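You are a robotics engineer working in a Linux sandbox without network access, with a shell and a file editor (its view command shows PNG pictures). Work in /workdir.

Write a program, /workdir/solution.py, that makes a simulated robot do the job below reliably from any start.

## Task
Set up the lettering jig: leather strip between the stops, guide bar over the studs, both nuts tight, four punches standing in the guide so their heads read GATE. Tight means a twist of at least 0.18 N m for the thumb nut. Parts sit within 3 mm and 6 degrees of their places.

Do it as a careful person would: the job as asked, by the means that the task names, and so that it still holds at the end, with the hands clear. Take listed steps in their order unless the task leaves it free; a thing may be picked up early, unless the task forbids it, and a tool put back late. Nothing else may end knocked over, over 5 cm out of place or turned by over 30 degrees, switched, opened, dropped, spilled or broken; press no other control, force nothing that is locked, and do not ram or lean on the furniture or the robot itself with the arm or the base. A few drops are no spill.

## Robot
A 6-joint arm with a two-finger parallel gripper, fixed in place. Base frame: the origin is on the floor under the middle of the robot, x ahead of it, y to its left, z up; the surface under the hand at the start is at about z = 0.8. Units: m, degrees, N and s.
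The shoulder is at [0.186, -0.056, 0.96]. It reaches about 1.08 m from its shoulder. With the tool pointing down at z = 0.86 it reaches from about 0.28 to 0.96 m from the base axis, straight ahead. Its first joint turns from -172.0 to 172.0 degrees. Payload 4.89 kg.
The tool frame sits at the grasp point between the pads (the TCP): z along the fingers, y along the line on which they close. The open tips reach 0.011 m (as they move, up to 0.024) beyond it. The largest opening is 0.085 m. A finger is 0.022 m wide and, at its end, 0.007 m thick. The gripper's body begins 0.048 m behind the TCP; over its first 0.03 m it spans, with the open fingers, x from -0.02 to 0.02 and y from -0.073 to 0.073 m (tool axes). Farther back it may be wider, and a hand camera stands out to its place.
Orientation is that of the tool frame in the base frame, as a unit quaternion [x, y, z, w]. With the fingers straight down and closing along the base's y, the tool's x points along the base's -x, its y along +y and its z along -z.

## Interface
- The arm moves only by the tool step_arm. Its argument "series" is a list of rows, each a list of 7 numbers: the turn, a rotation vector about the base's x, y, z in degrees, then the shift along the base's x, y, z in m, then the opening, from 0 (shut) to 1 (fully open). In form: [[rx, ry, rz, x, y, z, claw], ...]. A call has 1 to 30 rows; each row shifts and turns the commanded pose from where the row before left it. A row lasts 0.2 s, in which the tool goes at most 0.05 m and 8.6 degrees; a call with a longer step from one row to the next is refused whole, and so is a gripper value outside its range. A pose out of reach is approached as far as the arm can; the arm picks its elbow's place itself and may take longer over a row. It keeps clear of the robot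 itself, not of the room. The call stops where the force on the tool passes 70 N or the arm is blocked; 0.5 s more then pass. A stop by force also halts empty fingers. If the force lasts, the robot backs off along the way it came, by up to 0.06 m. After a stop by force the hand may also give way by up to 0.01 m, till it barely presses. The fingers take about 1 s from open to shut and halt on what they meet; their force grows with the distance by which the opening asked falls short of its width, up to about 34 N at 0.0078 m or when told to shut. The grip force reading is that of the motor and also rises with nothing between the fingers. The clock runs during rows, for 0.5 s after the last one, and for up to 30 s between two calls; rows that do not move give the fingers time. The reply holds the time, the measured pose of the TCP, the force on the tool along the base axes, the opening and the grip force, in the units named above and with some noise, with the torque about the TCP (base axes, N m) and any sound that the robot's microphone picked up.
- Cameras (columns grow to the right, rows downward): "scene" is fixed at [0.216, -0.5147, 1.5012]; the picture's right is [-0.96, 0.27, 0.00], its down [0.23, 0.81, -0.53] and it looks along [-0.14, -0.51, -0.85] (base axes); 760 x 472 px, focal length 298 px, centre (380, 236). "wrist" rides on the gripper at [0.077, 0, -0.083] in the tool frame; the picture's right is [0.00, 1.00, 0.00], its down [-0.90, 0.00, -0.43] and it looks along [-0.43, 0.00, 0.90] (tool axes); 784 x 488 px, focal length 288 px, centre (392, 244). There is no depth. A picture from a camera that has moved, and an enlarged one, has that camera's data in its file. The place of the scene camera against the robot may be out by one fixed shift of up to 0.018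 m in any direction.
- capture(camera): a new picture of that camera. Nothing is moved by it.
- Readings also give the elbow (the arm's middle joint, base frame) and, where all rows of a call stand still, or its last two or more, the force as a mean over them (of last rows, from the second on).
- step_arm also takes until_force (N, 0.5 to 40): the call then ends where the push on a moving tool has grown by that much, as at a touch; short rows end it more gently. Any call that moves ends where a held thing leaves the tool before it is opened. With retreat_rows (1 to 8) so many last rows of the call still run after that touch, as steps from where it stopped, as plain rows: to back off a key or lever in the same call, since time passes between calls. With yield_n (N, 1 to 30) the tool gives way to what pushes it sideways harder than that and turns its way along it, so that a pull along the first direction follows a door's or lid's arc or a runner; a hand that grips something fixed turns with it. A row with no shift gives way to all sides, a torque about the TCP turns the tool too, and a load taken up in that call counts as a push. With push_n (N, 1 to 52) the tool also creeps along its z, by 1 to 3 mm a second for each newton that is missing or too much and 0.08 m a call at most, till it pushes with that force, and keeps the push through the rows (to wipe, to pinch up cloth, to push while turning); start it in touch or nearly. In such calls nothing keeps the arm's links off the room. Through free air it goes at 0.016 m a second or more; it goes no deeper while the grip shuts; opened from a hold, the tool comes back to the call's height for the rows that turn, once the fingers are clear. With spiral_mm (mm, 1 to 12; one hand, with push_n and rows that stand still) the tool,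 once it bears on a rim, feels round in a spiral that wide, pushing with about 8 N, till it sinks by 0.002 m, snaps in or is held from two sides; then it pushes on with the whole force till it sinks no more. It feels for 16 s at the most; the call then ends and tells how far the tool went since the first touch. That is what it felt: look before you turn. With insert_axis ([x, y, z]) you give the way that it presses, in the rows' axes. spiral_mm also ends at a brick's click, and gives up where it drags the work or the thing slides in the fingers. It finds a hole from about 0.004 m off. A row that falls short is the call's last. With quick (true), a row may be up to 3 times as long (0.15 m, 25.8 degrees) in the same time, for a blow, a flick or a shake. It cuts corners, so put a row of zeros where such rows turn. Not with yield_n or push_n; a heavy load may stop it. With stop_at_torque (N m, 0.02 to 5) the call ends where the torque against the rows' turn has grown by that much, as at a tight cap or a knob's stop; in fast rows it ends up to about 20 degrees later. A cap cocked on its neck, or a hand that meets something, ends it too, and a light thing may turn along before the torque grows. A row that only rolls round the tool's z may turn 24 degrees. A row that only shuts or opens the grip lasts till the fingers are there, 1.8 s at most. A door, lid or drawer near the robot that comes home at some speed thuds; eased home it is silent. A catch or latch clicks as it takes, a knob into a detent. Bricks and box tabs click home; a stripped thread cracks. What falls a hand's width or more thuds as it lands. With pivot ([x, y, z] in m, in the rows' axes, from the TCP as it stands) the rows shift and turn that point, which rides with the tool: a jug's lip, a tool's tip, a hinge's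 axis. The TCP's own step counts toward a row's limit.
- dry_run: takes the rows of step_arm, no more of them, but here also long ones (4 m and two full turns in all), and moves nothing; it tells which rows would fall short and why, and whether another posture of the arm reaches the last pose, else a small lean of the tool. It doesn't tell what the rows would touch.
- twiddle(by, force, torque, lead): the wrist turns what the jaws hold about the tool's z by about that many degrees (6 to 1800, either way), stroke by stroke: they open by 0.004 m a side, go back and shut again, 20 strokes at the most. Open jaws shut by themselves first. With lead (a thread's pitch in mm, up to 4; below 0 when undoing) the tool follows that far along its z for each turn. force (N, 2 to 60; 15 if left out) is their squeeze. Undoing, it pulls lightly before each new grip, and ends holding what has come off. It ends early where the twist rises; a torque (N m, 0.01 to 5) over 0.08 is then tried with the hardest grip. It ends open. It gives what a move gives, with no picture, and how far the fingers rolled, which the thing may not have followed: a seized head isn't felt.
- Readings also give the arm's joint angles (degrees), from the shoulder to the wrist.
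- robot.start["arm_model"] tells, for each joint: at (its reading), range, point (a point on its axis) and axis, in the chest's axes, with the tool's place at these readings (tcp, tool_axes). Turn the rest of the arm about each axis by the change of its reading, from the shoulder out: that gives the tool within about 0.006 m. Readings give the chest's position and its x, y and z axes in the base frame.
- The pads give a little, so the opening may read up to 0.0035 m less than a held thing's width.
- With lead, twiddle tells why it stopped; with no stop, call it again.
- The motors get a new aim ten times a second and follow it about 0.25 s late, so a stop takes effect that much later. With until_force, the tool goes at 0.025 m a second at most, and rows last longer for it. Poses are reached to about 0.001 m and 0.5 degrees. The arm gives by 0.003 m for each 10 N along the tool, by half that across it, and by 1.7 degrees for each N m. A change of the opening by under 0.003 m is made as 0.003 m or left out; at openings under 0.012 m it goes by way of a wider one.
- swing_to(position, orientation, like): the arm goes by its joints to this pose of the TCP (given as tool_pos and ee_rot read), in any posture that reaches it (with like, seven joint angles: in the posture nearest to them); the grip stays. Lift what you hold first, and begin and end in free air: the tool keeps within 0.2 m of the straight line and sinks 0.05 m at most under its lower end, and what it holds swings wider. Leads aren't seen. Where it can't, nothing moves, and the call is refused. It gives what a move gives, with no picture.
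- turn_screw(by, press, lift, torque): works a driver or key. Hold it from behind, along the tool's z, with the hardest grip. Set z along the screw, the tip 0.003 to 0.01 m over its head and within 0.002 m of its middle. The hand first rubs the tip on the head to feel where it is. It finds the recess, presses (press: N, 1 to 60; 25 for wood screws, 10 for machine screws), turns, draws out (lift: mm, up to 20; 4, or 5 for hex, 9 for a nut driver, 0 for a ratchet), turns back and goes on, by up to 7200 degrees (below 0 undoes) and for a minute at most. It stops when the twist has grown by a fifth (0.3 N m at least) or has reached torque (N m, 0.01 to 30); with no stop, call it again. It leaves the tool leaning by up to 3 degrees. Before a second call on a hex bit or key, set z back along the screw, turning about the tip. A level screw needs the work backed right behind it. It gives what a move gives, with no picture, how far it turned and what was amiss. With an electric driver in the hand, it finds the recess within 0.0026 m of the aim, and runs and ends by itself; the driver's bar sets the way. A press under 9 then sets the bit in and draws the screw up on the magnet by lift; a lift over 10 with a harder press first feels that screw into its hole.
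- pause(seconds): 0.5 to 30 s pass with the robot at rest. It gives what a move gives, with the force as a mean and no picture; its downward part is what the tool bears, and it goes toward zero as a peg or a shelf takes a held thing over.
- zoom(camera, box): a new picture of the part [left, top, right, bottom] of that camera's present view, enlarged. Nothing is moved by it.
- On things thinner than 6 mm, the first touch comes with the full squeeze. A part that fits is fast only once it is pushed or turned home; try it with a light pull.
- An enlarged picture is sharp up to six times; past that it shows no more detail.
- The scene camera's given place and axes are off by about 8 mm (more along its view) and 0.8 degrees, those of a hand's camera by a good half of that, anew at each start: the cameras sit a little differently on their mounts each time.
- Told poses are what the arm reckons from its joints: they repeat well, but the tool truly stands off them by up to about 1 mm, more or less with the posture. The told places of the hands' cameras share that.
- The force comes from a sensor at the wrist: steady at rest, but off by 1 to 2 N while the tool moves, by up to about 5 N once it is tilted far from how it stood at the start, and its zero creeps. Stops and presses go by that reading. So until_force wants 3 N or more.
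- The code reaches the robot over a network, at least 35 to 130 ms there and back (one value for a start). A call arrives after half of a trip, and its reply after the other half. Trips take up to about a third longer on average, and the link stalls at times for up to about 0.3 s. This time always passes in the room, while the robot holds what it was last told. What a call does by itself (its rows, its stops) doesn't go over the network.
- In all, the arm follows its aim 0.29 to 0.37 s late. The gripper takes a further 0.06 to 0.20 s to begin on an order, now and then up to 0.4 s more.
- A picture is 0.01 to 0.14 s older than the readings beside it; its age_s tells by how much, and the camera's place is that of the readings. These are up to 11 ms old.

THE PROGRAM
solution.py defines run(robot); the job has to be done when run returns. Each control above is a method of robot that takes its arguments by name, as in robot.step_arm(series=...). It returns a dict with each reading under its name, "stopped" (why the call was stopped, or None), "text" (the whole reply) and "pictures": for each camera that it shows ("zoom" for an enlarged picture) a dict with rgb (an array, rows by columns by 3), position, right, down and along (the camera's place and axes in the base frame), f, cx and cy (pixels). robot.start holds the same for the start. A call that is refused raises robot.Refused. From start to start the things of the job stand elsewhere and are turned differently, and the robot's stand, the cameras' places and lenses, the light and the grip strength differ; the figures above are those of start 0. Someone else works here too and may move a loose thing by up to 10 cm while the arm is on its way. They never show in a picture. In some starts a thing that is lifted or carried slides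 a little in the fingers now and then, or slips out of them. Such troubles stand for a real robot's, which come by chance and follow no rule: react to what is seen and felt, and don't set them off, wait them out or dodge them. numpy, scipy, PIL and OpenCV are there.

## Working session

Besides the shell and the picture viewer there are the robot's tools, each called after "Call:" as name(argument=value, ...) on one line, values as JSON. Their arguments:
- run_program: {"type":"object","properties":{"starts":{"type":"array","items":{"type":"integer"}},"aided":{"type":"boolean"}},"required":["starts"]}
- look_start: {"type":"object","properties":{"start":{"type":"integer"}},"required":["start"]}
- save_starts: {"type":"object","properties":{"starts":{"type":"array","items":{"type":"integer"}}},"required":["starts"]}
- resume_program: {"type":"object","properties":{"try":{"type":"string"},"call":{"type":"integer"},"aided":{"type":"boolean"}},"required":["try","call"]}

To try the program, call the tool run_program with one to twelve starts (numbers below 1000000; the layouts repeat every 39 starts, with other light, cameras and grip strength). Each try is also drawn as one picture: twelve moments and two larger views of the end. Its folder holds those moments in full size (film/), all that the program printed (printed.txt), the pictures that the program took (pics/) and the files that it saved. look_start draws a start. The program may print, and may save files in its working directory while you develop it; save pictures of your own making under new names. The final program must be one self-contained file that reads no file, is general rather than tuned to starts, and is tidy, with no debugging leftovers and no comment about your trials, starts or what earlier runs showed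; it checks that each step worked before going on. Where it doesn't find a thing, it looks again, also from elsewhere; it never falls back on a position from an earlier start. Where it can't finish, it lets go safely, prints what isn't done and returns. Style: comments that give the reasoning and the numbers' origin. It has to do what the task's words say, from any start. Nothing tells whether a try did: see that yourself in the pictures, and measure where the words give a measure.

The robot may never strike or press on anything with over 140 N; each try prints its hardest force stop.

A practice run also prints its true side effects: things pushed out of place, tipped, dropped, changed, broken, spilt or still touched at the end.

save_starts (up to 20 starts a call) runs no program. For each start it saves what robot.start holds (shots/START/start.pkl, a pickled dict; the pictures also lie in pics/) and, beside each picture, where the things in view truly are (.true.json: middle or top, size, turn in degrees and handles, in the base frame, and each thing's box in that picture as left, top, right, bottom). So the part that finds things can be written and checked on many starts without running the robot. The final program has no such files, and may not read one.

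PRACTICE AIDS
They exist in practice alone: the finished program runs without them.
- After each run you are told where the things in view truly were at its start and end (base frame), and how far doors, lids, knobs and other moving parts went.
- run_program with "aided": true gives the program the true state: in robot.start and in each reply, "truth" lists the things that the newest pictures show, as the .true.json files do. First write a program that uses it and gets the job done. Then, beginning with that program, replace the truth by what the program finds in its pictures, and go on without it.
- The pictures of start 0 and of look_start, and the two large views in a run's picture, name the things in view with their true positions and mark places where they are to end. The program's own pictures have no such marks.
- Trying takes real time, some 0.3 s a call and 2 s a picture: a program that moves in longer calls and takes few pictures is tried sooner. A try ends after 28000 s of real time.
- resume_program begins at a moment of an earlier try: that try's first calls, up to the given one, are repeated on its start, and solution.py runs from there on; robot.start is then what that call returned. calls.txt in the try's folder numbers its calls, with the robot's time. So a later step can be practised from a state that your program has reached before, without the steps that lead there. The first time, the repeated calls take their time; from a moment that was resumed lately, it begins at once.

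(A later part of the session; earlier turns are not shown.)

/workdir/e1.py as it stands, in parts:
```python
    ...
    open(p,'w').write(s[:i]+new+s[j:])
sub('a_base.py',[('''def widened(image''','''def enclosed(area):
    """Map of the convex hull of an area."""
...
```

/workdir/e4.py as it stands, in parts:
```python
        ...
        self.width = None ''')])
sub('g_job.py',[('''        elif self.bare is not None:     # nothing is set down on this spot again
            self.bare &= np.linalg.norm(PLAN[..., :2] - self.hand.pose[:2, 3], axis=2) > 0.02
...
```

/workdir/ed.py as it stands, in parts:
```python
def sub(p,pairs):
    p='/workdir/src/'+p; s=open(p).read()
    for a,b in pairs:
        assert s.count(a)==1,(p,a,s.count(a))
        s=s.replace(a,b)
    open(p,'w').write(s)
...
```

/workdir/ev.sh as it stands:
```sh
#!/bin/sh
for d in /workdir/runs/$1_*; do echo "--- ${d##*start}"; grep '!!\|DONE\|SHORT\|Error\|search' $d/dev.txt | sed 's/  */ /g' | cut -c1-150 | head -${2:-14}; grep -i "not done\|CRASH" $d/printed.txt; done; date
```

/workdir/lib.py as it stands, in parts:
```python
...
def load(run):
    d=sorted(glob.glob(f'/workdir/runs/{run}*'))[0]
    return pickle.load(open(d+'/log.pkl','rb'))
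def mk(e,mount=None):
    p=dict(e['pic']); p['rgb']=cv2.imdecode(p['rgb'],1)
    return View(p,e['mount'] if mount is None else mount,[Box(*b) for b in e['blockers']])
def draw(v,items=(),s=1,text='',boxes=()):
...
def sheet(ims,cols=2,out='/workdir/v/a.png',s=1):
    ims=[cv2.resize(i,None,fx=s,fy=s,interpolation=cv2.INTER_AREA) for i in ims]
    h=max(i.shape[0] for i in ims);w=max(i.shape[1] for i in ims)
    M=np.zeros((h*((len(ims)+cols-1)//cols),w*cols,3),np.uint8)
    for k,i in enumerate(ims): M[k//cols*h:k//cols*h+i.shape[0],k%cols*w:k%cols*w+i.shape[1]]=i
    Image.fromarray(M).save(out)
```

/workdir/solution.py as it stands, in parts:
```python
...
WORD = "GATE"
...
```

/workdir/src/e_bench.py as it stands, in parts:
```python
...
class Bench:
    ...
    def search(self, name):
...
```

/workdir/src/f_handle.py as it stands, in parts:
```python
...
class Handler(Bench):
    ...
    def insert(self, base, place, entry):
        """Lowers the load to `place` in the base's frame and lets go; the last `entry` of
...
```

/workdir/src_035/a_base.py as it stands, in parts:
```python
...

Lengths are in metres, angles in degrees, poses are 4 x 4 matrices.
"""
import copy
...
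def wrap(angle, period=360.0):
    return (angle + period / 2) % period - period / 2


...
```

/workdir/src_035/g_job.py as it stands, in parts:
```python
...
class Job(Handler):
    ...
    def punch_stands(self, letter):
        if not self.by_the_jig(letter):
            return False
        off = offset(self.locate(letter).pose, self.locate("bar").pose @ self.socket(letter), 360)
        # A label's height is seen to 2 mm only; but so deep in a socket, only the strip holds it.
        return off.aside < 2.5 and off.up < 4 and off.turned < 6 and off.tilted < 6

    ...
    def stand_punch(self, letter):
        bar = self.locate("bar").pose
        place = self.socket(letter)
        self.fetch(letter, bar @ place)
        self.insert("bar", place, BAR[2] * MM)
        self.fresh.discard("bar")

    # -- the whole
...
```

Call:
run_program(starts=[130,131,132,133,134,135,136,137,138,139,140,141], aided=true)

```text
start 130: the program ran to its end; ended at 931 s after 387 calls; force stops 0; side effects: none; picture: runs/036_start130/film.png
truly, at the start (base frame, m): lettering jig middle [0.545, -0.569, 0.826], turned 117.0 degrees; leather strip middle [0.356, -0.416, 0.812], turned -106.0 degrees; guide bar middle [0.578, -0.409, 0.809], turned 168.0 degrees; letter punch middle [0.666, -0.632, 0.835], turned -176.0 degrees; letter punch middle [0.663, -0.584, 0.835], turned -176.0 degrees; letter punch middle [0.714, -0.628, 0.835], turned -176.0 degrees; letter punch middle [0.71, -0.58, 0.835], turned -176.0 degrees; thumb nut middle [0.42, -0.428, 0.808], turned -4.0 degrees; thumb nut middle [0.356, -0.561, 0.808], turned 153.0 degrees; badge blank middle [0.108, -0.629, 0.803], turned 171.0 degrees; badge blank middle [0.177, -0.64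, 0.803], turned 171.0 degrees; booklet middle [-0.014, -0.629, 0.802], turned 171.0 degrees; badge blank middle [0.246, -0.651, 0.803], turned 171.0 degrees; booklet middle [-0.137, -0.608, 0.802], turned 171.0 degrees; badge press lever middle [0.091, -0.992, 1.073], turned to -0.0 degrees (shut 0.0, open 75.0); leather key fob middle [0.309, -0.763, 0.802], turned 171.0 degrees
truly, at the end (base frame, m): lettering jig middle [0.544, -0.569, 0.826], turned 117.0 degrees; leather strip middle [0.545, -0.57, 0.817], turned -64.0 degrees; guide bar middle [0.544, -0.57, 0.828], turned 117.0 degrees; letter punch middle [0.562, -0.605, 0.849], turned 117.0 degrees; letter punch middle [0.55, -0.581, 0.849], turned 116.0 degrees; letter punch middle [0.538, -0.558, 0.849], turned 117.0 degrees; letter punch middle [0.526, -0.535, 0.849], turned 117.0 degrees; thumb nut middle [0.578, -0.635, 0.845], turned -59.0 degrees; thumb nut middle [0.511, -0.503, 0.845], turned 122.0 degrees; punch rack middle [0.688, -0.606, 0.81], turned -175.0 degrees; pencil middle [0.521, -0.798, 0.895], turned -9.0 degrees; pencil middle [0.565, -0.806, 0.895], turned -9.0 degrees; pencil middle [0.61, -0.813, 0.895], turned -9.0 degrees; wooden rest middle [0.356, -0.416, 0.805], turned -106.0 degrees; pencil stand middle [0.565, -0.806, 0.825], turned 171.0 degrees; leather key fob middle [0.427, -0.783, 0.802], turned 171.0 degrees
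truly, parts that move: badge press lever turns from 0 (shut) to 75 (open) degrees: -0 at the start, -0 to -0 on the way, -0 at the end

start 131: the program ran to its end; ended at 1160 s after 510 calls; force stops 0; side effects: none; picture: runs/036_start131/film.png
truly, at the start (base frame, m): lettering jig middle [0.654, -0.52, 0.826], turned -170.0 degrees; leather strip middle [0.44, -0.542, 0.812], turned -70.0 degrees; guide bar middle [0.622, -0.39, 0.809], turned -154.0 degrees; letter punch middle [0.812, -0.463, 0.835], turned -137.0 degrees; letter punch middle [0.779, -0.428, 0.835], turned -137.0 degrees; letter punch middle [0.847, -0.43, 0.835], turned -137.0 degrees; letter punch middle [0.814, -0.395, 0.835], turned -137.0 degrees; thumb nut middle [0.663, -0.633, 0.808], turned 43.0 degrees; thumb nut middle [0.495, -0.626, 0.808], turned 42.0 degrees; wooden rest middle [0.44, -0.542, 0.805], turned -70.0 degrees; badge blank middle [0.304, -0.721, 0.803], turned -170.0 degrees; badge blank middle [0.373, -0.708, 0.803], turned -170.0 degrees; booklet middle [0.189, -0.762, 0.802], turned -170.0 degrees; badge blank middle [0.442, -0.696, 0.803], turned -170.0 degrees
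truly, at the end (base frame, m): lettering jig middle [0.654, -0.52, 0.826], turned -170.0 degrees; leather strip middle [0.653, -0.52, 0.817], turned 10.0 degrees; guide bar middle [0.654, -0.521, 0.828], turned -170.0 degrees; letter punch middle [0.693, -0.514, 0.849], turned -170.0 degrees; letter punch middle [0.667, -0.518, 0.849], turned -170.0 degrees; letter punch middle [0.642, -0.523, 0.849], turned -170.0 degrees; letter punch middle [0.616, -0.527, 0.849], turned -170.0 degrees; thumb nut middle [0.726, -0.507, 0.845], turned -4.0 degrees; thumb nut middle [0.581, -0.533, 0.845], turned 18.0 degrees; punch rack middle [0.813, -0.429, 0.81], turned -138.0 degrees; pencil middle [0.75, -0.742, 0.895], turned 10.0 degrees; wooden rest middle [0.44, -0.542, 0.805], turned -70.0 degrees; pencil middle [0.794, -0.734, 0.895], turned 10.0 degrees; leather key fob middle [0.656, -0.759, 0.802], turned -170.0 degrees; pencil middle [0.838, -0.726, 0.895], turned 10.0 degrees; pencil stand middle [0.794, -0.734, 0.825], turned -170.0 degrees
trouble: a part slipped out of the fingers

start 132: the program ran to its end; ended at 991 s after 430 calls; force stops 0; side effects: none; picture: runs/036_start132/film.png
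truly, at the start (base frame, m): lettering jig middle [0.529, -0.53, 0.826], turned 177.0 degrees; leather strip middle [0.308, -0.464, 0.812], turned 5.0 degrees; guide bar middle [0.607, -0.4, 0.809], turned 156.0 degrees; letter punch middle [0.688, -0.58, 0.835], turned -179.0 degrees; letter punch middle [0.687, -0.532, 0.835], turned -179.0 degrees; letter punch middle [0.736, -0.579, 0.835], turned -179.0 degrees; letter punch middle [0.735, -0.531, 0.835], turned -179.0 degrees; thumb nut middle [0.355, -0.538, 0.808], turned 12.0 degrees; thumb nut middle [0.428, -0.644, 0.808], turned -8.0 degrees; wooden rest middle [0.305, -0.445, 0.805], turned -80.0 degrees; badge blank middle [0.213, -0.651, 0.803], turned 177.0 degrees; badge blank middle [0.283, -0.654, 0.803], turned 177.0 degrees; badge blank middle [0.143, -0.648, 0.803], turned 177.0 degrees; leather key fob middle [0.358, -0.758, 0.802], turned 177.0 degrees; booklet middle [0.022, -0.662, 0.802], turned 177.0 degrees; leather key fob middle [0.418, -0.76, 0.802], turned 177.0 degrees
truly, at the end (base frame, m): lettering jig middle [0.529, -0.529, 0.826], turned 177.0 degrees; leather strip middle [0.529, -0.529, 0.817], turned -3.0 degrees; guide bar middle [0.529, -0.529, 0.828], turned 177.0 degrees; letter punch middle [0.569, -0.531, 0.849], turned 177.0 degrees; letter punch middle [0.542, -0.53, 0.849], turned 177.0 degrees; letter punch middle [0.516, -0.529, 0.849], turned 177.0 degrees; letter punch middle [0.49, -0.527, 0.849], turned 177.0 degrees; thumb nut middle [0.455, -0.526, 0.845], turned -18.0 degrees; thumb nut middle [0.603, -0.533, 0.845], turned -50.0 degrees; punch rack middle [0.712, -0.555, 0.81], turned -179.0 degrees; pencil middle [0.573, -0.767, 0.895], turned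 -3.0 degrees; pencil middle [0.618, -0.769, 0.895], turned -3.0 degrees; wooden rest middle [0.305, -0.447, 0.805], turned -80.0 degrees; leather key fob middle [0.478, -0.763, 0.802], turned 177.0 degrees; pencil middle [0.663, -0.771, 0.895], turned -3.0 degrees; pencil stand middle [0.618, -0.769, 0.825], turned 177.0 degrees
trouble: a part slipped out of the fingers

start 133: the program ran to its end; ended at 948 s after 390 calls; force stops 0; side effects: none; picture: runs/036_start133/film.png
truly, at the start (base frame, m): lettering jig middle [0.342, 0.665, 0.826], turned -98.0 degrees; leather strip middle [0.247, 0.432, 0.812], turned -26.0 degrees; guide bar middle [0.191, 0.68, 0.809], turned 125.0 degrees; letter punch middle [0.382, 0.839, 0.835], turned -73.0 degrees; letter punch middle [0.336, 0.825, 0.835], turned -73.0 degrees; letter punch middle [0.368, 0.885, 0.835], turned -73.0 degrees; letter punch middle [0.322, 0.871, 0.835], turned -73.0 degrees; thumb nut middle [0.431, 0.496, 0.808], turned 102.0 degrees; thumb nut middle [0.398, 0.399, 0.808], turned 145.0 degrees; wooden rest middle [0.247, 0.432, 0.805], turned -26.0 degrees; badge blank middle [0.509, 0.424, 0.803], turned -81.0 degrees; badge blank middle [0.519, 0.355, 0.803], turned -81.0 degrees; badge blank middle [0.53, 0.286, 0.803], turned -81.0 degrees; leather key fob middle [0.595, 0.518, 0.802], turned -81.0 degrees; leather key fob middle [0.586, 0.578, 0.802], turned -81.0 degrees; pencil middle [0.563, 0.731, 0.895], turned 99.0 degrees
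truly, at the end (base frame, m): lettering jig middle [0.34, 0.664, 0.826], turned -98.0 degrees; leather strip middle [0.341, 0.663, 0.817], turned 82.0 degrees; guide bar middle [0.34, 0.663, 0.828], turned 82.0 degrees; letter punch middle [0.346, 0.702, 0.849], turned -98.0 degrees; letter punch middle [0.342, 0.676, 0.849], turned -98.0 degrees; letter punch middle [0.338, 0.651, 0.849], turned -98.0 degrees; letter punch middle [0.335, 0.625, 0.849], turned -98.0 degrees; thumb nut middle [0.35, 0.737, 0.845], turned 66.0 degrees; thumb nut middle [0.33, 0.591, 0.845], turned 121.0 degrees; pencil middle [0.563, 0.731, 0.895], turned 99.0 degrees; punch rack middle [0.352, 0.855, 0.81], turned -73.0 degrees; pencil middle [0.556, 0.775, 0.895], turned 99.0 degrees; pencil middle [0.549, 0.82, 0.895], turned 99.0 degrees; leather key fob middle [0.577, 0.637, 0.802], turned -81.0 degrees; pencil stand middle [0.556, 0.775, 0.825], turned -81.0 degrees; wooden rest middle [0.247, 0.432, 0.805], turned -26.0 degrees
truly, parts that move: laminator power switch slides from 0 (shut) to 14 (open) mm: 0 at the start, 0 to 0 on the way, 0 at the end

start 134: the program ran to its end; ended at 929 s after 379 calls; force stops 0; side effects: none; picture: runs/036_start134/film.png
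truly, at the start (base frame, m): lettering jig middle [0.32, 0.649, 0.826], turned -125.0 degrees; leather strip middle [0.235, 0.392, 0.812], turned -11.0 degrees; guide bar middle [0.171, 0.601, 0.809], turned -77.0 degrees; letter punch middle [0.187, 0.769, 0.835], turned -80.0 degrees; letter punch middle [0.14, 0.761, 0.835], turned -80.0 degrees; letter punch middle [0.179, 0.817, 0.835], turned -80.0 degrees; letter punch middle [0.131, 0.808, 0.835], turned -80.0 degrees; thumb nut middle [0.404, 0.513, 0.808], turned 101.0 degrees; thumb nut middle [0.413, 0.416, 0.808], turned -74.0 degrees; wooden rest middle [0.235, 0.392, 0.805], turned -11.0 degrees
truly, at the end (base frame, m): lettering jig middle [0.321, 0.648, 0.826], turned -126.0 degrees; leather strip middle [0.321, 0.649, 0.817], turned 54.0 degrees; guide bar middle [0.321, 0.649, 0.828], turned -126.0 degrees; letter punch middle [0.345, 0.68, 0.849], turned -125.0 degrees; letter punch middle [0.33, 0.659, 0.849], turned -126.0 degrees; letter punch middle [0.314, 0.638, 0.849], turned -126.0 degrees; letter punch middle [0.299, 0.617, 0.849], turned -126.0 degrees; thumb nut middle [0.278, 0.588, 0.845], turned 68.0 degrees; thumb nut middle [0.364, 0.709, 0.845], turned -114.0 degrees; pencil middle [0.525, 0.731, 0.895], turned 104.0 degrees; pencil middle [0.514, 0.775, 0.895], turned 104.0 degrees; punch rack middle [0.159, 0.789, 0.81], turned -80.0 degrees; pencil middle [0.504, 0.818, 0.895], turned 104.0 degrees; leather key fob middle [0.547, 0.639, 0.802], turned -76.0 degrees; pencil stand middle [0.514, 0.775, 0.825], turned -76.0 degrees; leather key fob middle [0.561, 0.58, 0.802], turned -76.0 degrees

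start 135: the program ran to its end; ended at 1032 s after 449 calls; force stops 0; side effects: none; picture: runs/036_start135/film.png
truly, at the start (base frame, m): lettering jig middle [0.645, -0.482, 0.826], turned -176.0 degrees; leather strip middle [0.44, -0.387, 0.812], turned -103.0 degrees; guide bar middle [0.674, -0.387, 0.809], turned -8.0 degrees; letter punch middle [0.817, -0.38, 0.835], turned 172.0 degrees; letter punch middle [0.824, -0.332, 0.835], turned 172.0 degrees; letter punch middle [0.865, -0.386, 0.835], turned 172.0 degrees; letter punch middle [0.871, -0.339, 0.835], turned 172.0 degrees; thumb nut middle [0.54, -0.366, 0.808], turned 11.0 degrees; thumb nut middle [0.421, -0.545, 0.808], turned 166.0 degrees; wooden rest middle [0.44, -0.387, 0.805], turned -103.0 degrees; badge blank middle [0.275, -0.642, 0.803], turned -176.0 degrees; badge blank middle [0.345, -0.637, 0.803], turned -176.0 degrees; badge blank middle [0.414, -0.633, 0.803], turned -176.0 degrees
truly, at the end (base frame, m): lettering jig middle [0.644, -0.481, 0.826], turned -176.0 degrees; leather strip middle [0.644, -0.481, 0.817], turned 4.0 degrees; guide bar middle [0.644, -0.482, 0.828], turned 3.0 degrees; letter punch middle [0.682, -0.479, 0.849], turned -177.0 degrees; letter punch middle [0.656, -0.481, 0.849], turned -177.0 degrees; letter punch middle [0.631, -0.482, 0.849], turned -177.0 degrees; letter punch middle [0.605, -0.484, 0.849], turned -177.0 degrees; thumb nut middle [0.718, -0.477, 0.845], turned -53.0 degrees; thumb nut middle [0.57, -0.486, 0.845], turned 145.0 degrees; pencil middle [0.715, -0.713, 0.895], turned 4.0 degrees; wooden rest middle [0.44, -0.387, 0.805], turned -103.0 degrees; pencil middle [0.76, -0.71, 0.895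], turned 4.0 degrees; leather key fob middle [0.621, -0.719, 0.802], turned -176.0 degrees; pencil middle [0.805, -0.707, 0.895], turned 4.0 degrees; pencil stand middle [0.76, -0.71, 0.825], turned -176.0 degrees; punch rack middle [0.844, -0.359, 0.81], turned 172.0 degrees
trouble: the fingers closed to 0 mm

start 136: the program ran to its end; ended at 986 s after 406 calls; force stops 0; side effects: none; picture: runs/036_start136/film.png
truly, at the start (base frame, m): lettering jig middle [0.385, -0.693, 0.826], turned 168.0 degrees; leather strip middle [0.229, -0.68, 0.812], turned -69.0 degrees; guide bar middle [0.393, -0.551, 0.809], turned 135.0 degrees; letter punch middle [0.549, -0.62, 0.835], turned 151.0 degrees; letter punch middle [0.572, -0.578, 0.835], turned 151.0 degrees; letter punch middle [0.591, -0.644, 0.835], turned 151.0 degrees; letter punch middle [0.614, -0.602, 0.835], turned 151.0 degrees; thumb nut middle [0.34, -0.774, 0.808], turned 25.0 degrees; thumb nut middle [0.125, -0.702, 0.808], turned -13.0 degrees; booklet middle [-0.136, -0.743, 0.802], turned 168.0 degrees; badge blank middle [-0.014, -0.748, 0.803], turned 168.0 degrees; booklet middle [-0.258, -0.717, 0.802], turned 168.0 degrees; badge blank middle [0.054, -0.762, 0.803], turned 168.0 degrees; booklet stapler arm middle [-0.204, -1.021, 0.85], turned to -0.0 degrees (shut 0.0, open 13.0); badge blank middle [0.123, -0.776, 0.803], turned 168.0 degrees; badge press lever middle [-0.047, -1.11, 1.073], turned to -0.0 degrees (shut 0.0, open 75.0)
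truly, at the end (base frame, m): lettering jig middle [0.386, -0.693, 0.826], turned 168.0 degrees; leather strip middle [0.386, -0.693, 0.817], turned -13.0 degrees; guide bar middle [0.386, -0.693, 0.828], turned 168.0 degrees; letter punch middle [0.424, -0.702, 0.849], turned 168.0 degrees; letter punch middle [0.399, -0.696, 0.849], turned 167.0 degrees; letter punch middle [0.374, -0.691, 0.849], turned 168.0 degrees; letter punch middle [0.348, -0.685, 0.849], turned 168.0 degrees; thumb nut middle [0.458, -0.708, 0.845], turned -35.0 degrees; thumb nut middle [0.313, -0.678, 0.845], turned -52.0 degrees; wooden rest middle [0.229, -0.68, 0.805], turned -69.0 degrees; pencil middle [0.435, -0.944, 0.895], turned -12.0 degrees; punch rack middle [0.581, -0.611, 0.81], turned 151.0 degrees; leather key fob middle [0.298, -0.915, 0.802], turned 168.0 degrees; pencil middle [0.479, -0.953, 0.895], turned -12.0 degrees; pencil stand middle [0.435, -0.944, 0.825], turned 168.0 degrees; laminating pouch middle [0.704, -0.734, 0.8], turned 168.0 degrees
truly, parts that move: booklet stapler arm turns from 0 (shut) to 13 (open) degrees: -0 at the start, -0 to -0 on the way, -0 at the end; badge press lever turns from 0 (shut) to 75 (open) degrees: -0 at the start, -0 to -0 on the way, -0 at the end

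start 137: the program ran to its end; ended at 920 s after 388 calls; force stops 0; side effects: none; picture: runs/036_start137/film.png
truly, at the start (base frame, m): lettering jig middle [0.549, -0.581, 0.826], turned -64.0 degrees; leather strip middle [0.339, -0.455, 0.812], turned -69.0 degrees; guide bar middle [0.513, -0.42, 0.809], turned -177.0 degrees; letter punch middle [0.688, -0.517, 0.835], turned 177.0 degrees; letter punch middle [0.691, -0.469, 0.835], turned 177.0 degrees; letter punch middle [0.736, -0.52, 0.835], turned 177.0 degrees; letter punch middle [0.739, -0.472, 0.835], turned 177.0 degrees; thumb nut middle [0.352, -0.589, 0.808], turned 22.0 degrees; thumb nut middle [0.27, -0.522, 0.808], turned 18.0 degrees; badge blank middle [0.118, -0.701, 0.803], turned 179.0 degrees; booklet middle [-0.002, -0.72, 0.802], turned 179.0 degrees; badge blank middle [0.188, -0.701, 0.803], turned 179.0 degrees; badge blank middle [0.258, -0.702, 0.803], turned 179.0 degrees; booklet middle [-0.127, -0.718, 0.802], turned 179.0 degrees; wooden rest middle [0.339, -0.455, 0.805], turned -69.0 degrees; leather key fob middle [0.337, -0.803, 0.802], turned 179.0 degrees
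truly, at the end (base frame, m): lettering jig middle [0.549, -0.581, 0.826], turned -64.0 degrees; leather strip middle [0.548, -0.581, 0.817], turned -64.0 degrees; guide bar middle [0.548, -0.581, 0.828], turned 116.0 degrees; letter punch middle [0.566, -0.616, 0.849], turned 116.0 degrees; letter punch middle [0.555, -0.593, 0.849], turned 116.0 degrees; letter punch middle [0.543, -0.57, 0.849], turned 116.0 degrees; letter punch middle [0.532, -0.546, 0.849], turned 116.0 degrees; thumb nut middle [0.581, -0.648, 0.845], turned -15.0 degrees; thumb nut middle [0.516, -0.515, 0.845], turned 17.0 degrees; punch rack middle [0.714, -0.494, 0.81], turned 177.0 degrees; pencil middle [0.552, -0.804, 0.895], turned -1.0 degrees; pencil middle [0.597, -0.805, 0.895], turned -1.0 degrees; pencil middle [0.642, -0.805, 0.895], turned -1.0 degrees; pencil stand middle [0.597, -0.805, 0.825], turned 179.0 degrees; leather key fob middle [0.457, -0.804, 0.802], turned 179.0 degrees; leather key fob middle [0.397, -0.803, 0.802], turned 179.0 degrees

start 138: the program ran to its end; ended at 959 s after 407 calls; force stops 0; side effects: none; picture: runs/036_start138/film.png
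truly, at the start (base frame, m): lettering jig middle [0.396, -0.657, 0.826], turned 170.0 degrees; leather strip middle [0.243, -0.644, 0.812], turned -125.0 degrees; guide bar middle [0.412, -0.544, 0.809], turned 14.0 degrees; letter punch middle [0.547, -0.721, 0.835], turned 158.0 degrees; letter punch middle [0.564, -0.676, 0.835], turned 158.0 degrees; letter punch middle [0.591, -0.739, 0.835], turned 158.0 degrees; letter punch middle [0.609, -0.694, 0.835], turned 158.0 degrees; thumb nut middle [0.292, -0.753, 0.808], turned -3.0 degrees; thumb nut middle [0.229, -0.735, 0.808], turned -11.0 degrees
truly, at the end (base frame, m): lettering jig middle [0.396, -0.657, 0.826], turned 170.0 degrees; leather strip middle [0.396, -0.657, 0.817], turned -10.0 degrees; guide bar middle [0.396, -0.657, 0.828], turned -10.0 degrees; letter punch middle [0.434, -0.664, 0.849], turned 170.0 degrees; letter punch middle [0.408, -0.66, 0.849], turned 170.0 degrees; letter punch middle [0.383, -0.655, 0.849], turned 169.0 degrees; letter punch middle [0.358, -0.65, 0.849], turned 170.0 degrees; thumb nut middle [0.469, -0.67, 0.845], turned -35.0 degrees; thumb nut middle [0.324, -0.644, 0.845], turned -56.0 degrees; wooden rest middle [0.247, -0.626, 0.805], turned -121.0 degrees; pencil middle [0.41, -0.898, 0.895], turned -10.0 degrees; punch rack middle [0.578, -0.708, 0.81], turned 158.0 degrees; pencil middle [0.454, -0.906, 0.895], turned -10.0 degrees; leather key fob middle [0.316, -0.882, 0.802], turned 170.0 degrees; pencil middle [0.499, -0.914, 0.895], turned -10.0 degrees; pencil stand middle [0.454, -0.906, 0.825], turned 170.0 degrees

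start 139: the program ran to its end; ended at 937 s after 395 calls; force stops 0; side effects: none; picture: runs/036_start139/film.png
truly, at the start (base frame, m): lettering jig middle [0.582, -0.629, 0.826], turned 175.0 degrees; leather strip middle [0.438, -0.603, 0.812], turned -91.0 degrees; guide bar middle [0.579, -0.507, 0.809], turned 169.0 degrees; letter punch middle [0.737, -0.564, 0.835], turned 144.0 degrees; letter punch middle [0.765, -0.526, 0.835], turned 144.0 degrees; letter punch middle [0.776, -0.593, 0.835], turned 144.0 degrees; letter punch middle [0.804, -0.554, 0.835], turned 144.0 degrees; thumb nut middle [0.439, -0.737, 0.808], turned 122.0 degrees; thumb nut middle [0.354, -0.512, 0.808], turned 15.0 degrees; badge blank middle [0.191, -0.727, 0.803], turned 175.0 degrees; wooden rest middle [0.438, -0.603, 0.805], turned -91.0 degrees; badge blank middle [0.261, -0.734, 0.803], turned 175.0 degrees; booklet middle [0.07, -0.736, 0.802], turned 175.0 degrees; badge blank middle [0.33, -0.74, 0.803], turned 175.0 degrees
truly, at the end (base frame, m): lettering jig middle [0.582, -0.628, 0.826], turned 174.0 degrees; leather strip middle [0.583, -0.628, 0.817], turned -6.0 degrees; guide bar middle [0.582, -0.629, 0.828], turned 174.0 degrees; letter punch middle [0.621, -0.632, 0.849], turned 174.0 degrees; letter punch middle [0.595, -0.63, 0.849], turned 174.0 degrees; letter punch middle [0.57, -0.627, 0.849], turned 174.0 degrees; letter punch middle [0.544, -0.624, 0.849], turned 174.0 degrees; thumb nut middle [0.509, -0.621, 0.845], turned 92.0 degrees; thumb nut middle [0.656, -0.635, 0.845], turned -21.0 degrees; wooden rest middle [0.438, -0.603, 0.805], turned -91.0 degrees; pencil middle [0.615, -0.868, 0.895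], turned -5.0 degrees; punch rack middle [0.771, -0.559, 0.81], turned 144.0 degrees; pencil middle [0.66, -0.872, 0.895], turned -5.0 degrees; leather key fob middle [0.52, -0.859, 0.802], turned 175.0 degrees; pencil middle [0.704, -0.876, 0.895], turned -5.0 degrees; pencil stand middle [0.66, -0.872, 0.825], turned 175.0 degrees

start 140: the program ran to its end; ended at 1088 s after 485 calls; force stops 0; side effects: none; picture: runs/036_start140/film.png
truly, at the start (base frame, m): lettering jig middle [0.665, -0.315, 0.826], turned -166.0 degrees; leather strip middle [0.446, -0.277, 0.812], turned -36.0 degrees; guide bar middle [0.68, -0.211, 0.809], turned 2.0 degrees; letter punch middle [0.864, -0.339, 0.835], turned -145.0 degrees; letter punch middle [0.837, -0.3, 0.835], turned -145.0 degrees; letter punch middle [0.903, -0.311, 0.835], turned -145.0 degrees; letter punch middle [0.876, -0.272, 0.835], turned -145.0 degrees; thumb nut middle [0.639, -0.401, 0.808], turned 32.0 degrees; thumb nut middle [0.582, -0.421, 0.808], turned 135.0 degrees; wooden rest middle [0.431, -0.288, 0.805], turned -50.0 degrees
truly, at the end (base frame, m): lettering jig middle [0.665, -0.315, 0.826], turned -167.0 degrees; leather strip middle [0.665, -0.315, 0.817], turned 13.0 degrees; guide bar middle [0.665, -0.315, 0.828], turned 13.0 degrees; letter punch middle [0.703, -0.306, 0.849], turned -167.0 degrees; letter punch middle [0.678, -0.313, 0.849], turned -167.0 degrees; letter punch middle [0.653, -0.319, 0.849], turned -167.0 degrees; letter punch middle [0.627, -0.324, 0.849], turned -167.0 degrees; thumb nut middle [0.593, -0.332, 0.845], turned -13.0 degrees; thumb nut middle [0.737, -0.298, 0.845], turned 93.0 degrees; pencil middle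 [0.774, -0.531, 0.895], turned 14.0 degrees; punch rack middle [0.87, -0.305, 0.81], turned -145.0 degrees; pencil middle [0.818, -0.52, 0.895], turned 14.0 degrees; wooden rest middle [0.432, -0.287, 0.805], turned -50.0 degrees; leather key fob middle [0.682, -0.553, 0.802], turned -166.0 degrees; pencil middle [0.862, -0.51, 0.895], turned 14.0 degrees; pencil stand middle [0.818, -0.52, 0.825], turned -166.0 degrees
trouble: a part slipped out of the fingers
trouble: a part slipped out of the fingers

start 141: the program ran to its end; ended at 928 s after 383 calls; force stops 0; side effects: none; picture: runs/036_start141/film.png
truly, at the start (base frame, m): lettering jig middle [0.349, -0.601, 0.826], turned 168.0 degrees; leather strip middle [0.256, -0.465, 0.812], turned -78.0 degrees; guide bar middle [0.417, -0.489, 0.809], turned 137.0 degrees; letter punch middle [0.536, -0.538, 0.835], turned 153.0 degrees; letter punch middle [0.558, -0.495, 0.835], turned 153.0 degrees; letter punch middle [0.579, -0.56, 0.835], turned 153.0 degrees; letter punch middle [0.601, -0.517, 0.835], turned 153.0 degrees; thumb nut middle [0.208, -0.559, 0.808], turned 5.0 degrees; thumb nut middle [0.153, -0.491, 0.808], turned 88.0 degrees; wooden rest middle [0.256, -0.465, 0.805], turned -78.0 degrees; badge blank middle [0.107, -0.685, 0.803], turned 169.0 degrees; badge blank middle [0.038, -0.672, 0.803], turned 169.0 degrees; badge blank middle [-0.031, -0.659, 0.803], turned 169.0 degrees; leather key fob middle [0.167, -0.798, 0.802], turned 169.0 degrees; leather key fob middle [0.226, -0.809, 0.802], turned 169.0 degrees; pencil middle [0.378, -0.838, 0.895], turned -11.0 degrees
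truly, at the end (base frame, m): lettering jig middle [0.35, -0.601, 0.826], turned 168.0 degrees; leather strip middle [0.35, -0.601, 0.817], turned -12.0 degrees; guide bar middle [0.35, -0.601, 0.828], turned 168.0 degrees; letter punch middle [0.388, -0.609, 0.849], turned 168.0 degrees; letter punch middle [0.362, -0.604, 0.849], turned 168.0 degrees; letter punch middle [0.337, -0.599, 0.849], turned 168.0 degrees; letter punch middle [0.312, -0.594, 0.849], turned 168.0 degrees; thumb nut middle [0.277, -0.586, 0.845], turned -20.0 degrees; thumb nut middle [0.422, -0.616, 0.845], turned 43.0 degrees; wooden rest middle [0.256, -0.465, 0.805], turned -78.0 degrees; pencil middle [0.378, -0.838, 0.895], turned -11.0 degrees; pencil middle [0.423, -0.846, 0.895], turned -11.0 degrees; leather key fob middle [0.285, -0.82, 0.802], turned 169.0 degrees; leather key fob middle [0.226, -0.809, 0.802], turned 169.0 degrees; pencil stand middle [0.423, -0.846, 0.825], turned 169.0 degrees; punch rack middle [0.569, -0.527, 0.81], turned 153.0 degrees
```

```bash
cd /workdir && ./ev.sh 036 | cut -c1-170; grep -h "lowered False" runs/036*/dev.txt | wc -l; grep "lowered False" runs/036*/dev.txt | cut -c1-120
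```

```text
--- 130
 930.5 == DONE
--- 131
 35.5 search second nut
 828.9 !! a part slipped out of the fingers ['stand_punch', 'fetch', 'take', 'ferry', 'fly', 'follow', 'step'] [778.2 -428.5 908.7 y-137.3 t179.8]
 830.3 search A
1159.6 == DONE
--- 132
 64.9 !! a part slipped out of the fingers ['lay_strip', 'insert', 'feel', 'follow', 'step'] [528.6 -529.5 847.4 y177.6 t179.7]
 66.6 search strip
 991.2 == DONE
--- 133
 947.6 == DONE
--- 134
 929.3 == DONE
--- 135
 364.6 !! the fingers closed to 0 mm ['start_nut', 'fetch', 'take'] [540.5 -366.4 830.0 y135.7 t179.9]
 382.0 search second nut
1031.7 == DONE
--- 136
 985.3 == DONE
--- 137
 920.2 == DONE
--- 138
 958.5 == DONE
--- 139
 937.3 == DONE
--- 140
 60.3 !! a part slipped out of the fingers ['lay_strip', 'insert', 'ferry', 'fly', 'follow', 'step'] [487.4 -284.1 856.0 y153.9 t179.6]
 61.8 search strip
 162.8 !! a part slipped out of the fingers ['lay_bar', 'insert', 'ferry', 'fly', 'follow', 'step'] [669.1 -291.0 902.3 y-169.1 t179.4]
 164.3 search bar
1088.3 == DONE
--- 141
 928.2 == DONE
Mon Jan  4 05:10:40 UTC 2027
0
```

View /workdir/runs/036_start130/film.png

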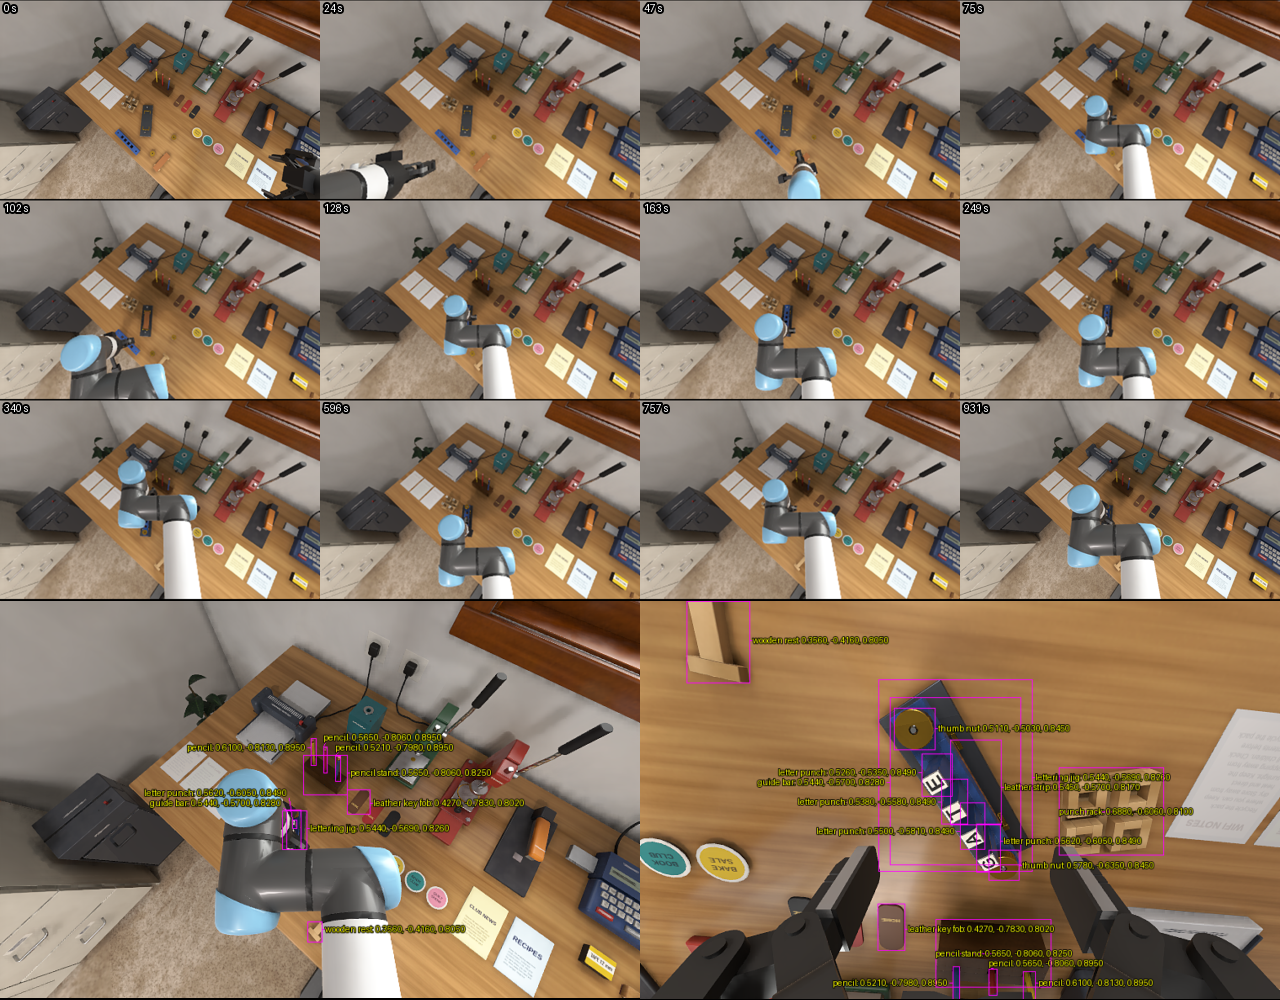

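Call:
look_start(start=137)

```text
clock: 0.0
tool_pos: [0.0776, -0.5799, 1.0836]
ee_rot: [0.0, 1.0, 0.0, 0.0]
force: [0.0, 0.0, 0.0]
moment: [0.0, 0.0, 0.0]
grip_width: 0.0853
grasp_force: 0.0
joint angles: [-101.6, 10.3, 0.0, 87.4, 97.7, 90.0, -101.6]
elbow: [0.052, -0.0758, 1.3779]
chest position: [-0.0001, 0.0001, 0.9599]
chest axes: [[1.0, 0.0, 0.0], [0.0, 1.0, 0.0], [0.0, 0.0, 1.0]]
pictures: runs/037_start137/pics/000_scene.png, runs/037_start137/pics/000_wrist.png
```

```bash
cd /workdir && cat > /tmp/q.py <<'E'
import sys; sys.path.insert(0,'/workdir')
from lib import *
import json
ims=[]
for r in ('036_start137','036_start130'):
    L,_=load(r)
    idx=[i for i,e in enumerate(L) if any(f[0]=='jig_edges' for f in e['fits']) and e['tag']=='look_round'][:2]
    ims+=[draw(mk(L[i]),[],1,r+' %d'%i) for i in idx]
    print([t for t in L[idx[0]]['truth'] if 'jig' in t['name']])
sheet(ims,2,s=0.85)
Y={}
for d in sorted(glob.glob('/workdir/shots/*')):
    k=int(os.path.basename(d)); T={}
    for f in glob.glob(d+'/**/*.true.json',recursive=True):
        J=json.load(open(f)); J=J if isinstance(J,list) else J.get('things',J.get('truth'))
        for t in J: T[t['name']]=t.get('yaw')
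    Y.setdefault(k%39,(T.get('lettering jig'),T.get('punch rack'),T.get('pencil stand')))
print({k:(None if None in v else (round(wrap(v[0]-v[2])),round(wrap(v[1]-v[2])))) for k,v in sorted(Y.items())})
E
python3 /tmp/q.py
```

```text
[{'name': 'lettering jig', 'centre': [0.549, -0.581, 0.826], 'size': [0.19, 0.064, 0.053], 'yaw': -64.0, 'tilt': 0, 'foot_top_z': [0.8, 0.853]}]
[{'name': 'lettering jig', 'centre': [0.545, -0.569, 0.826], 'size': [0.19, 0.064, 0.053], 'yaw': 117.0, 'tilt': 0, 'foot_top_z': [0.8, 0.853]}]
{0: None, 1: None, 2: None, 3: None, 4: None, 5: None, 6: None, 7: None, 8: None, 9: None, 10: None, 11: None, 12: None, 13: None, 14: None, 15: None, 16: None, 17: None, 18: None, 19: None, 20: None, 21: None, 22: None, 23: None, 24: None, 25: None, 26: None, 27: None, 28: None, 29: None, 30: None, 31: None, 32: None, 33: None, 34: None, 35: None, 36: None, 37: None, 38: None}
```

View /workdir/v/a.png

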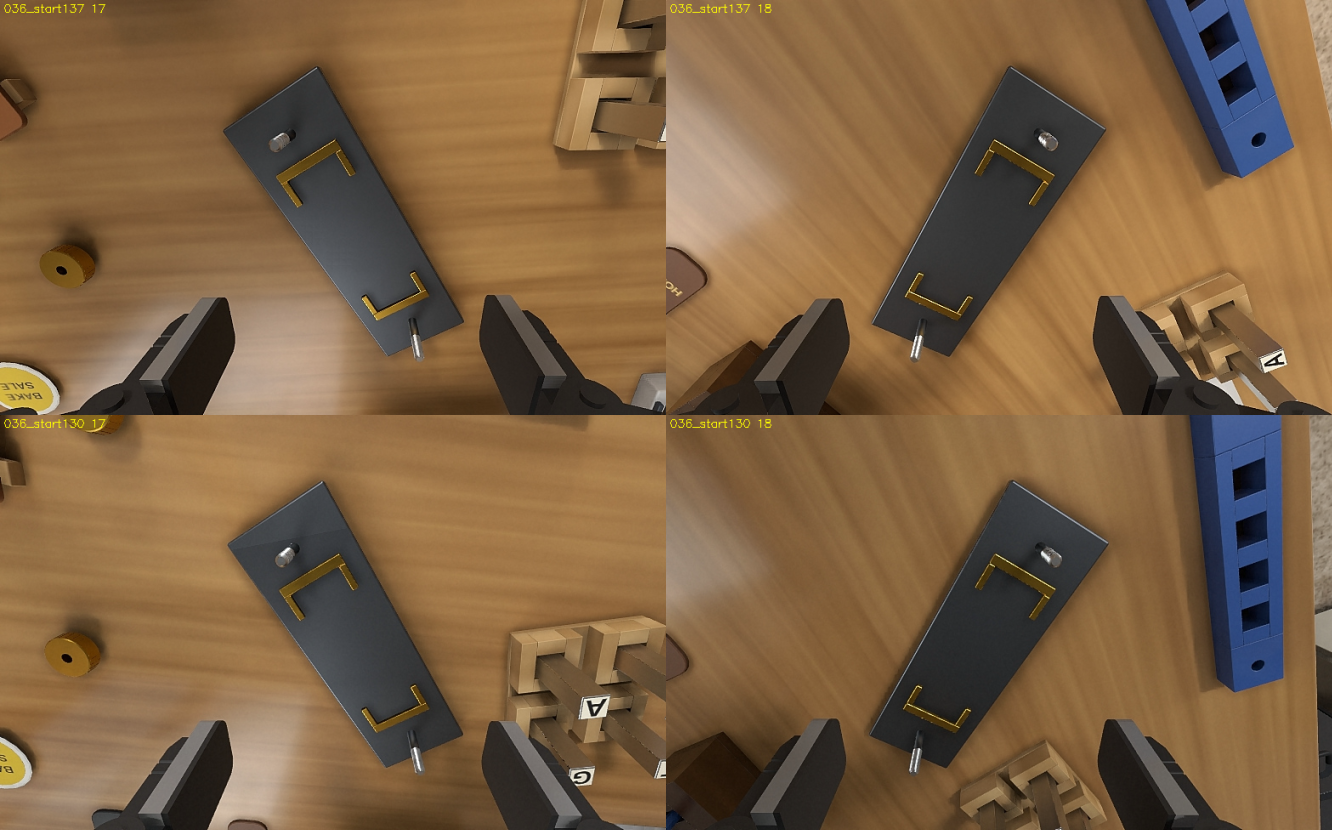

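View /workdir/runs/037_start137/pics/000_scene.png

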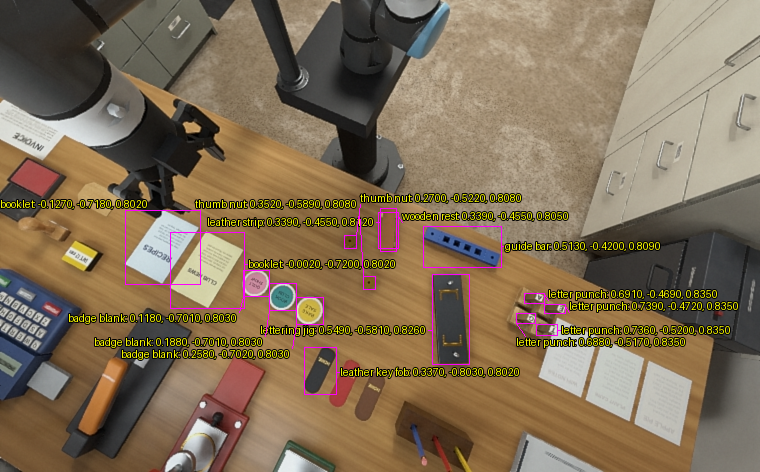

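```bash
cd /workdir && ls shots/20 shots/20/pics; head -c 500 shots/20/pics/*scene*.true.json; echo; cat > /tmp/q.py <<'E'
import sys; sys.path.insert(0,'/workdir')
from lib import *
import json
Y={}
for d in sorted(glob.glob('/workdir/shots/*')):
    k=int(os.path.basename(d)); T=Y.setdefault(k%39,{})
    for f in glob.glob(d+'/**/*.true.json',recursive=True):
        J=json.load(open(f)); J=J if isinstance(J,list) else J.get('things',J.get('truth'))
        for t in J: T[t['name']]=t.get('yaw',t.get('turn',t.get('turn_deg')))
o=[]
for k,T in sorted(Y.items()):
    d=T.get('badge blank') or T.get('leather key fob') or T.get('pencil stand'); j=T.get('lettering jig'); r=T.get('punch rack') or T.get('letter punch')
    o.append((k,*[None if None in (x,d) else round(wrap(x-d)) for x in (j,r)]))
print(o)
E
python3 /tmp/q.py
```

```text
shots/20:
pics
start.pkl

shots/20/pics:
000_scene.json
000_scene.png
000_scene.true.json
000_wrist.json
000_wrist.png
000_wrist.true.json
{"time_s": 0.0, "things": [{"name": "lettering jig", "centre": [0.549, -0.581, 0.826], "size": [0.19, 0.064, 0.053], "yaw": -64.0, "tilt": 0, "foot_top_z": [0.8, 0.853], "box": [337, 331, 415, 422]}, {"name": "leather strip", "centre": [0.339, -0.455, 0.812], "size": [0.105, 0.031, 0.004], "yaw": -69.0, "tilt": 0, "foot_top_z": [0.81, 0.814], "box": [371, 246, 410, 284]}, {"name": "guide bar", "centre": [0.513, -0.42, 0.809], "size": [0.18, 0.03, 0.018], "yaw": -177.0, "tilt": 0, "foot_top_z": [
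[(0, -170, 3), (1, 0, -7), (2, None, None), (3, None, None), (4, -178, -14), (5, 0, 27), (6, None, None), (7, None, None), (8, 0, -33), (9, 0, -3), (10, 0, -8), (11, None, None), (12, 101, 5), (13, None, None), (14, None, None), (15, None, None), (16, None, None), (17, None, None), (18, 0, -12), (19, None, None), (20, 117, -2), (21, 0, -12), (22, None, None), (23, 0, 21), (24, -1, -16), (25, None, None), (26, 0, -2), (27, None, None), (28, 0, -14), (29, 0, -7), (30, 0, -18), (31, None, None), (32, 0, -21), (33, None, None), (34, None, None), (35, 4, -21), (36, None, None), (37, None, None), (38, None, None)]
```

```bash
cd /workdir && cat > /tmp/q.py <<'E'
import glob,re,numpy as np,collections
S=collections.defaultdict(list); O=collections.defaultdict(list); tw=[]
for f in glob.glob('/workdir/runs/03[46]*/dev.txt'):
    last=None; stage=None
    for l in open(f):
        m=re.search(r'meas \[\d+, \d+\] A_(\w+) (OK|NO).* s([\d.]+)',l)
        if m: S[m[1],m[2]].append(float(m[3]))
        m=re.search(r'== (\w+)',l)
        if m: stage=m[1]
        m=re.search(r'offset \[(.*)\]',l)
        if m: O[stage].append([float(x) for x in m[1].split()])
for k,v in sorted(S.items()): print(k,len(v),np.percentile(v,[0,2,10,50]).round(2))
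for k,v in O.items():
    v=np.array(v); v=v[v[:,0]<8]; print(k,len(v),np.percentile(v,[0,50,98,100],axis=0).T.round(1).tolist() if len(v) else '')
E
python3 /tmp/q.py; grep twiddle runs/036_start130/dev.txt | tail -5 | cut -c1-110;  grep -h "stop:.*twist" runs/036*/dev.txt | sed 's/.*stop: //; s/\[.*//' | sort | uniq -c | sort -rn | head
```

```text
('BAR', 'NO') 2 [0.09 0.09 0.1  0.12]
('BAR', 'OK') 177 [0.75 0.78 0.83 0.95]
('JIG', 'OK') 304 [0.86 0.86 0.88 0.91]
('NUT', 'NO') 6 [0.   0.   0.   0.06]
('NUT', 'OK') 151 [0.88 0.88 0.91 0.94]
('PUNCH', 'OK') 199 [0.89 0.94 0.99 0.99]
('STRIP', 'OK') 60 [0.8  0.81 0.86 0.95]
lay_strip 50 [[0.1, 0.6, 1.3, 1.6], [-1.2, 0.0, 1.6, 1.8], [0.0, 0.1, 0.4, 0.5], [0.0, 0.3, 1.6, 2.3]]
lay_bar 30 [[0.0, 0.6, 0.9, 1.0], [-0.9, 0.0, 0.3, 0.5], [0.0, 0.1, 0.4, 0.4], [0.1, 0.3, 0.8, 0.9]]
start_nut 100 [[0.0, 0.4, 0.9, 1.0], [-0.9, 2.1, 6.6, 7.2], [0.0, 0.0, 0.4, 0.4], [0.0, 0.5, 1.3, 1.3]]
run_down 122 [[0.0, 0.4, 0.9, 1.2], [0.7, 2.1, 6.6, 7.2], [0.0, 0.0, 0.0, 0.0], [0.0, 0.7, 1.3, 1.5]]
stand_punch 245 [[0.0, 0.6, 1.7, 2.0], [-1.5, 0.8, 2.5, 3.0], [0.0, 0.1, 0.5, 0.6], [0.0, 0.4, 1.1, 1.9]]
None 0 
 617.9   twiddle [720.     0.08   1.1 ] (0.08, 26.0) 2 [511.8 -502.7 866.3 y-144.3 t179.9] -95.3
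 649.6   twiddle [720.    0.3   1.1] (0.3, 115.0) 3 [578.0 -634.9 865.6 y111.8 t179.6] 8.0
 674.0   twiddle [720.    0.3   1.1] (0.3, 17.0) 2 [512.0 -502.8 866.3 y162.8 t179.8] -42.2
 696.5   twiddle [720.    0.3   1.1] (0.3, 0.0) 2 [577.8 -635.0 866.1 y-169.7 t179.9] -70.5
 718.7   twiddle [720.    0.3   1.1] (0.3, 0.0) 2 [512.2 -502.8 866.4 y-175.0 t179.9] -64.5
     72 the twist at the wrist rose to the torque asked for 
```

```bash
cd /workdir && cat > /tmp/e.py <<'E'
import sys; sys.path.insert(0,'/workdir')
from ed import *
sub('g_job.py',[("""        # A label's height is seen to 2 mm only; but so deep in a socket, only the strip holds it.
        return off.aside < 2.5 and off.up < 4 and""","""        # A label's place is seen to 2 or 3 mm only. But so deep in the bar, a punch can only be
        # in its socket, which leaves it 0.5 mm, and only the strip can hold it up.
        return off.aside < 4 and off.up < 5 and"""),
("""        self.fresh.discard("bar")
""","""        self.fresh -= {"bar", *WORD}    # the fingers have been close to its neighbours
""")])
sub('a_base.py',[('''Lengths are in metres, angles in degrees, poses are 4 x 4 matrices.
''','''The parts are measured by fitting models of their edges to pictures from the hand's camera,
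which is first calibrated on the guide bar. Before each step the program looks at what is
done and takes the first step that is still needed (Job.next_step). So each step is checked,
and a part that has been moved or has slipped is looked for, stood up and placed again.

Lengths are in metres, angles in degrees, poses are 4 x 4 matrices.
''')])
E
python3 /tmp/e.py; ./build.sh final; awk 'length>100' solution.py; grep -n -i "start[s ]\|trial\|tries\|earlier\|open(\|pickle\|truth" solution.py | grep "#\|\"\"\"\|open(\|pickle\|truth"; md5sum solution.py; cp solution.py final_a.py
```

```text
2320 solution.py
70132a3d2e4afab66b323ed1222ddcd5  solution.py
```

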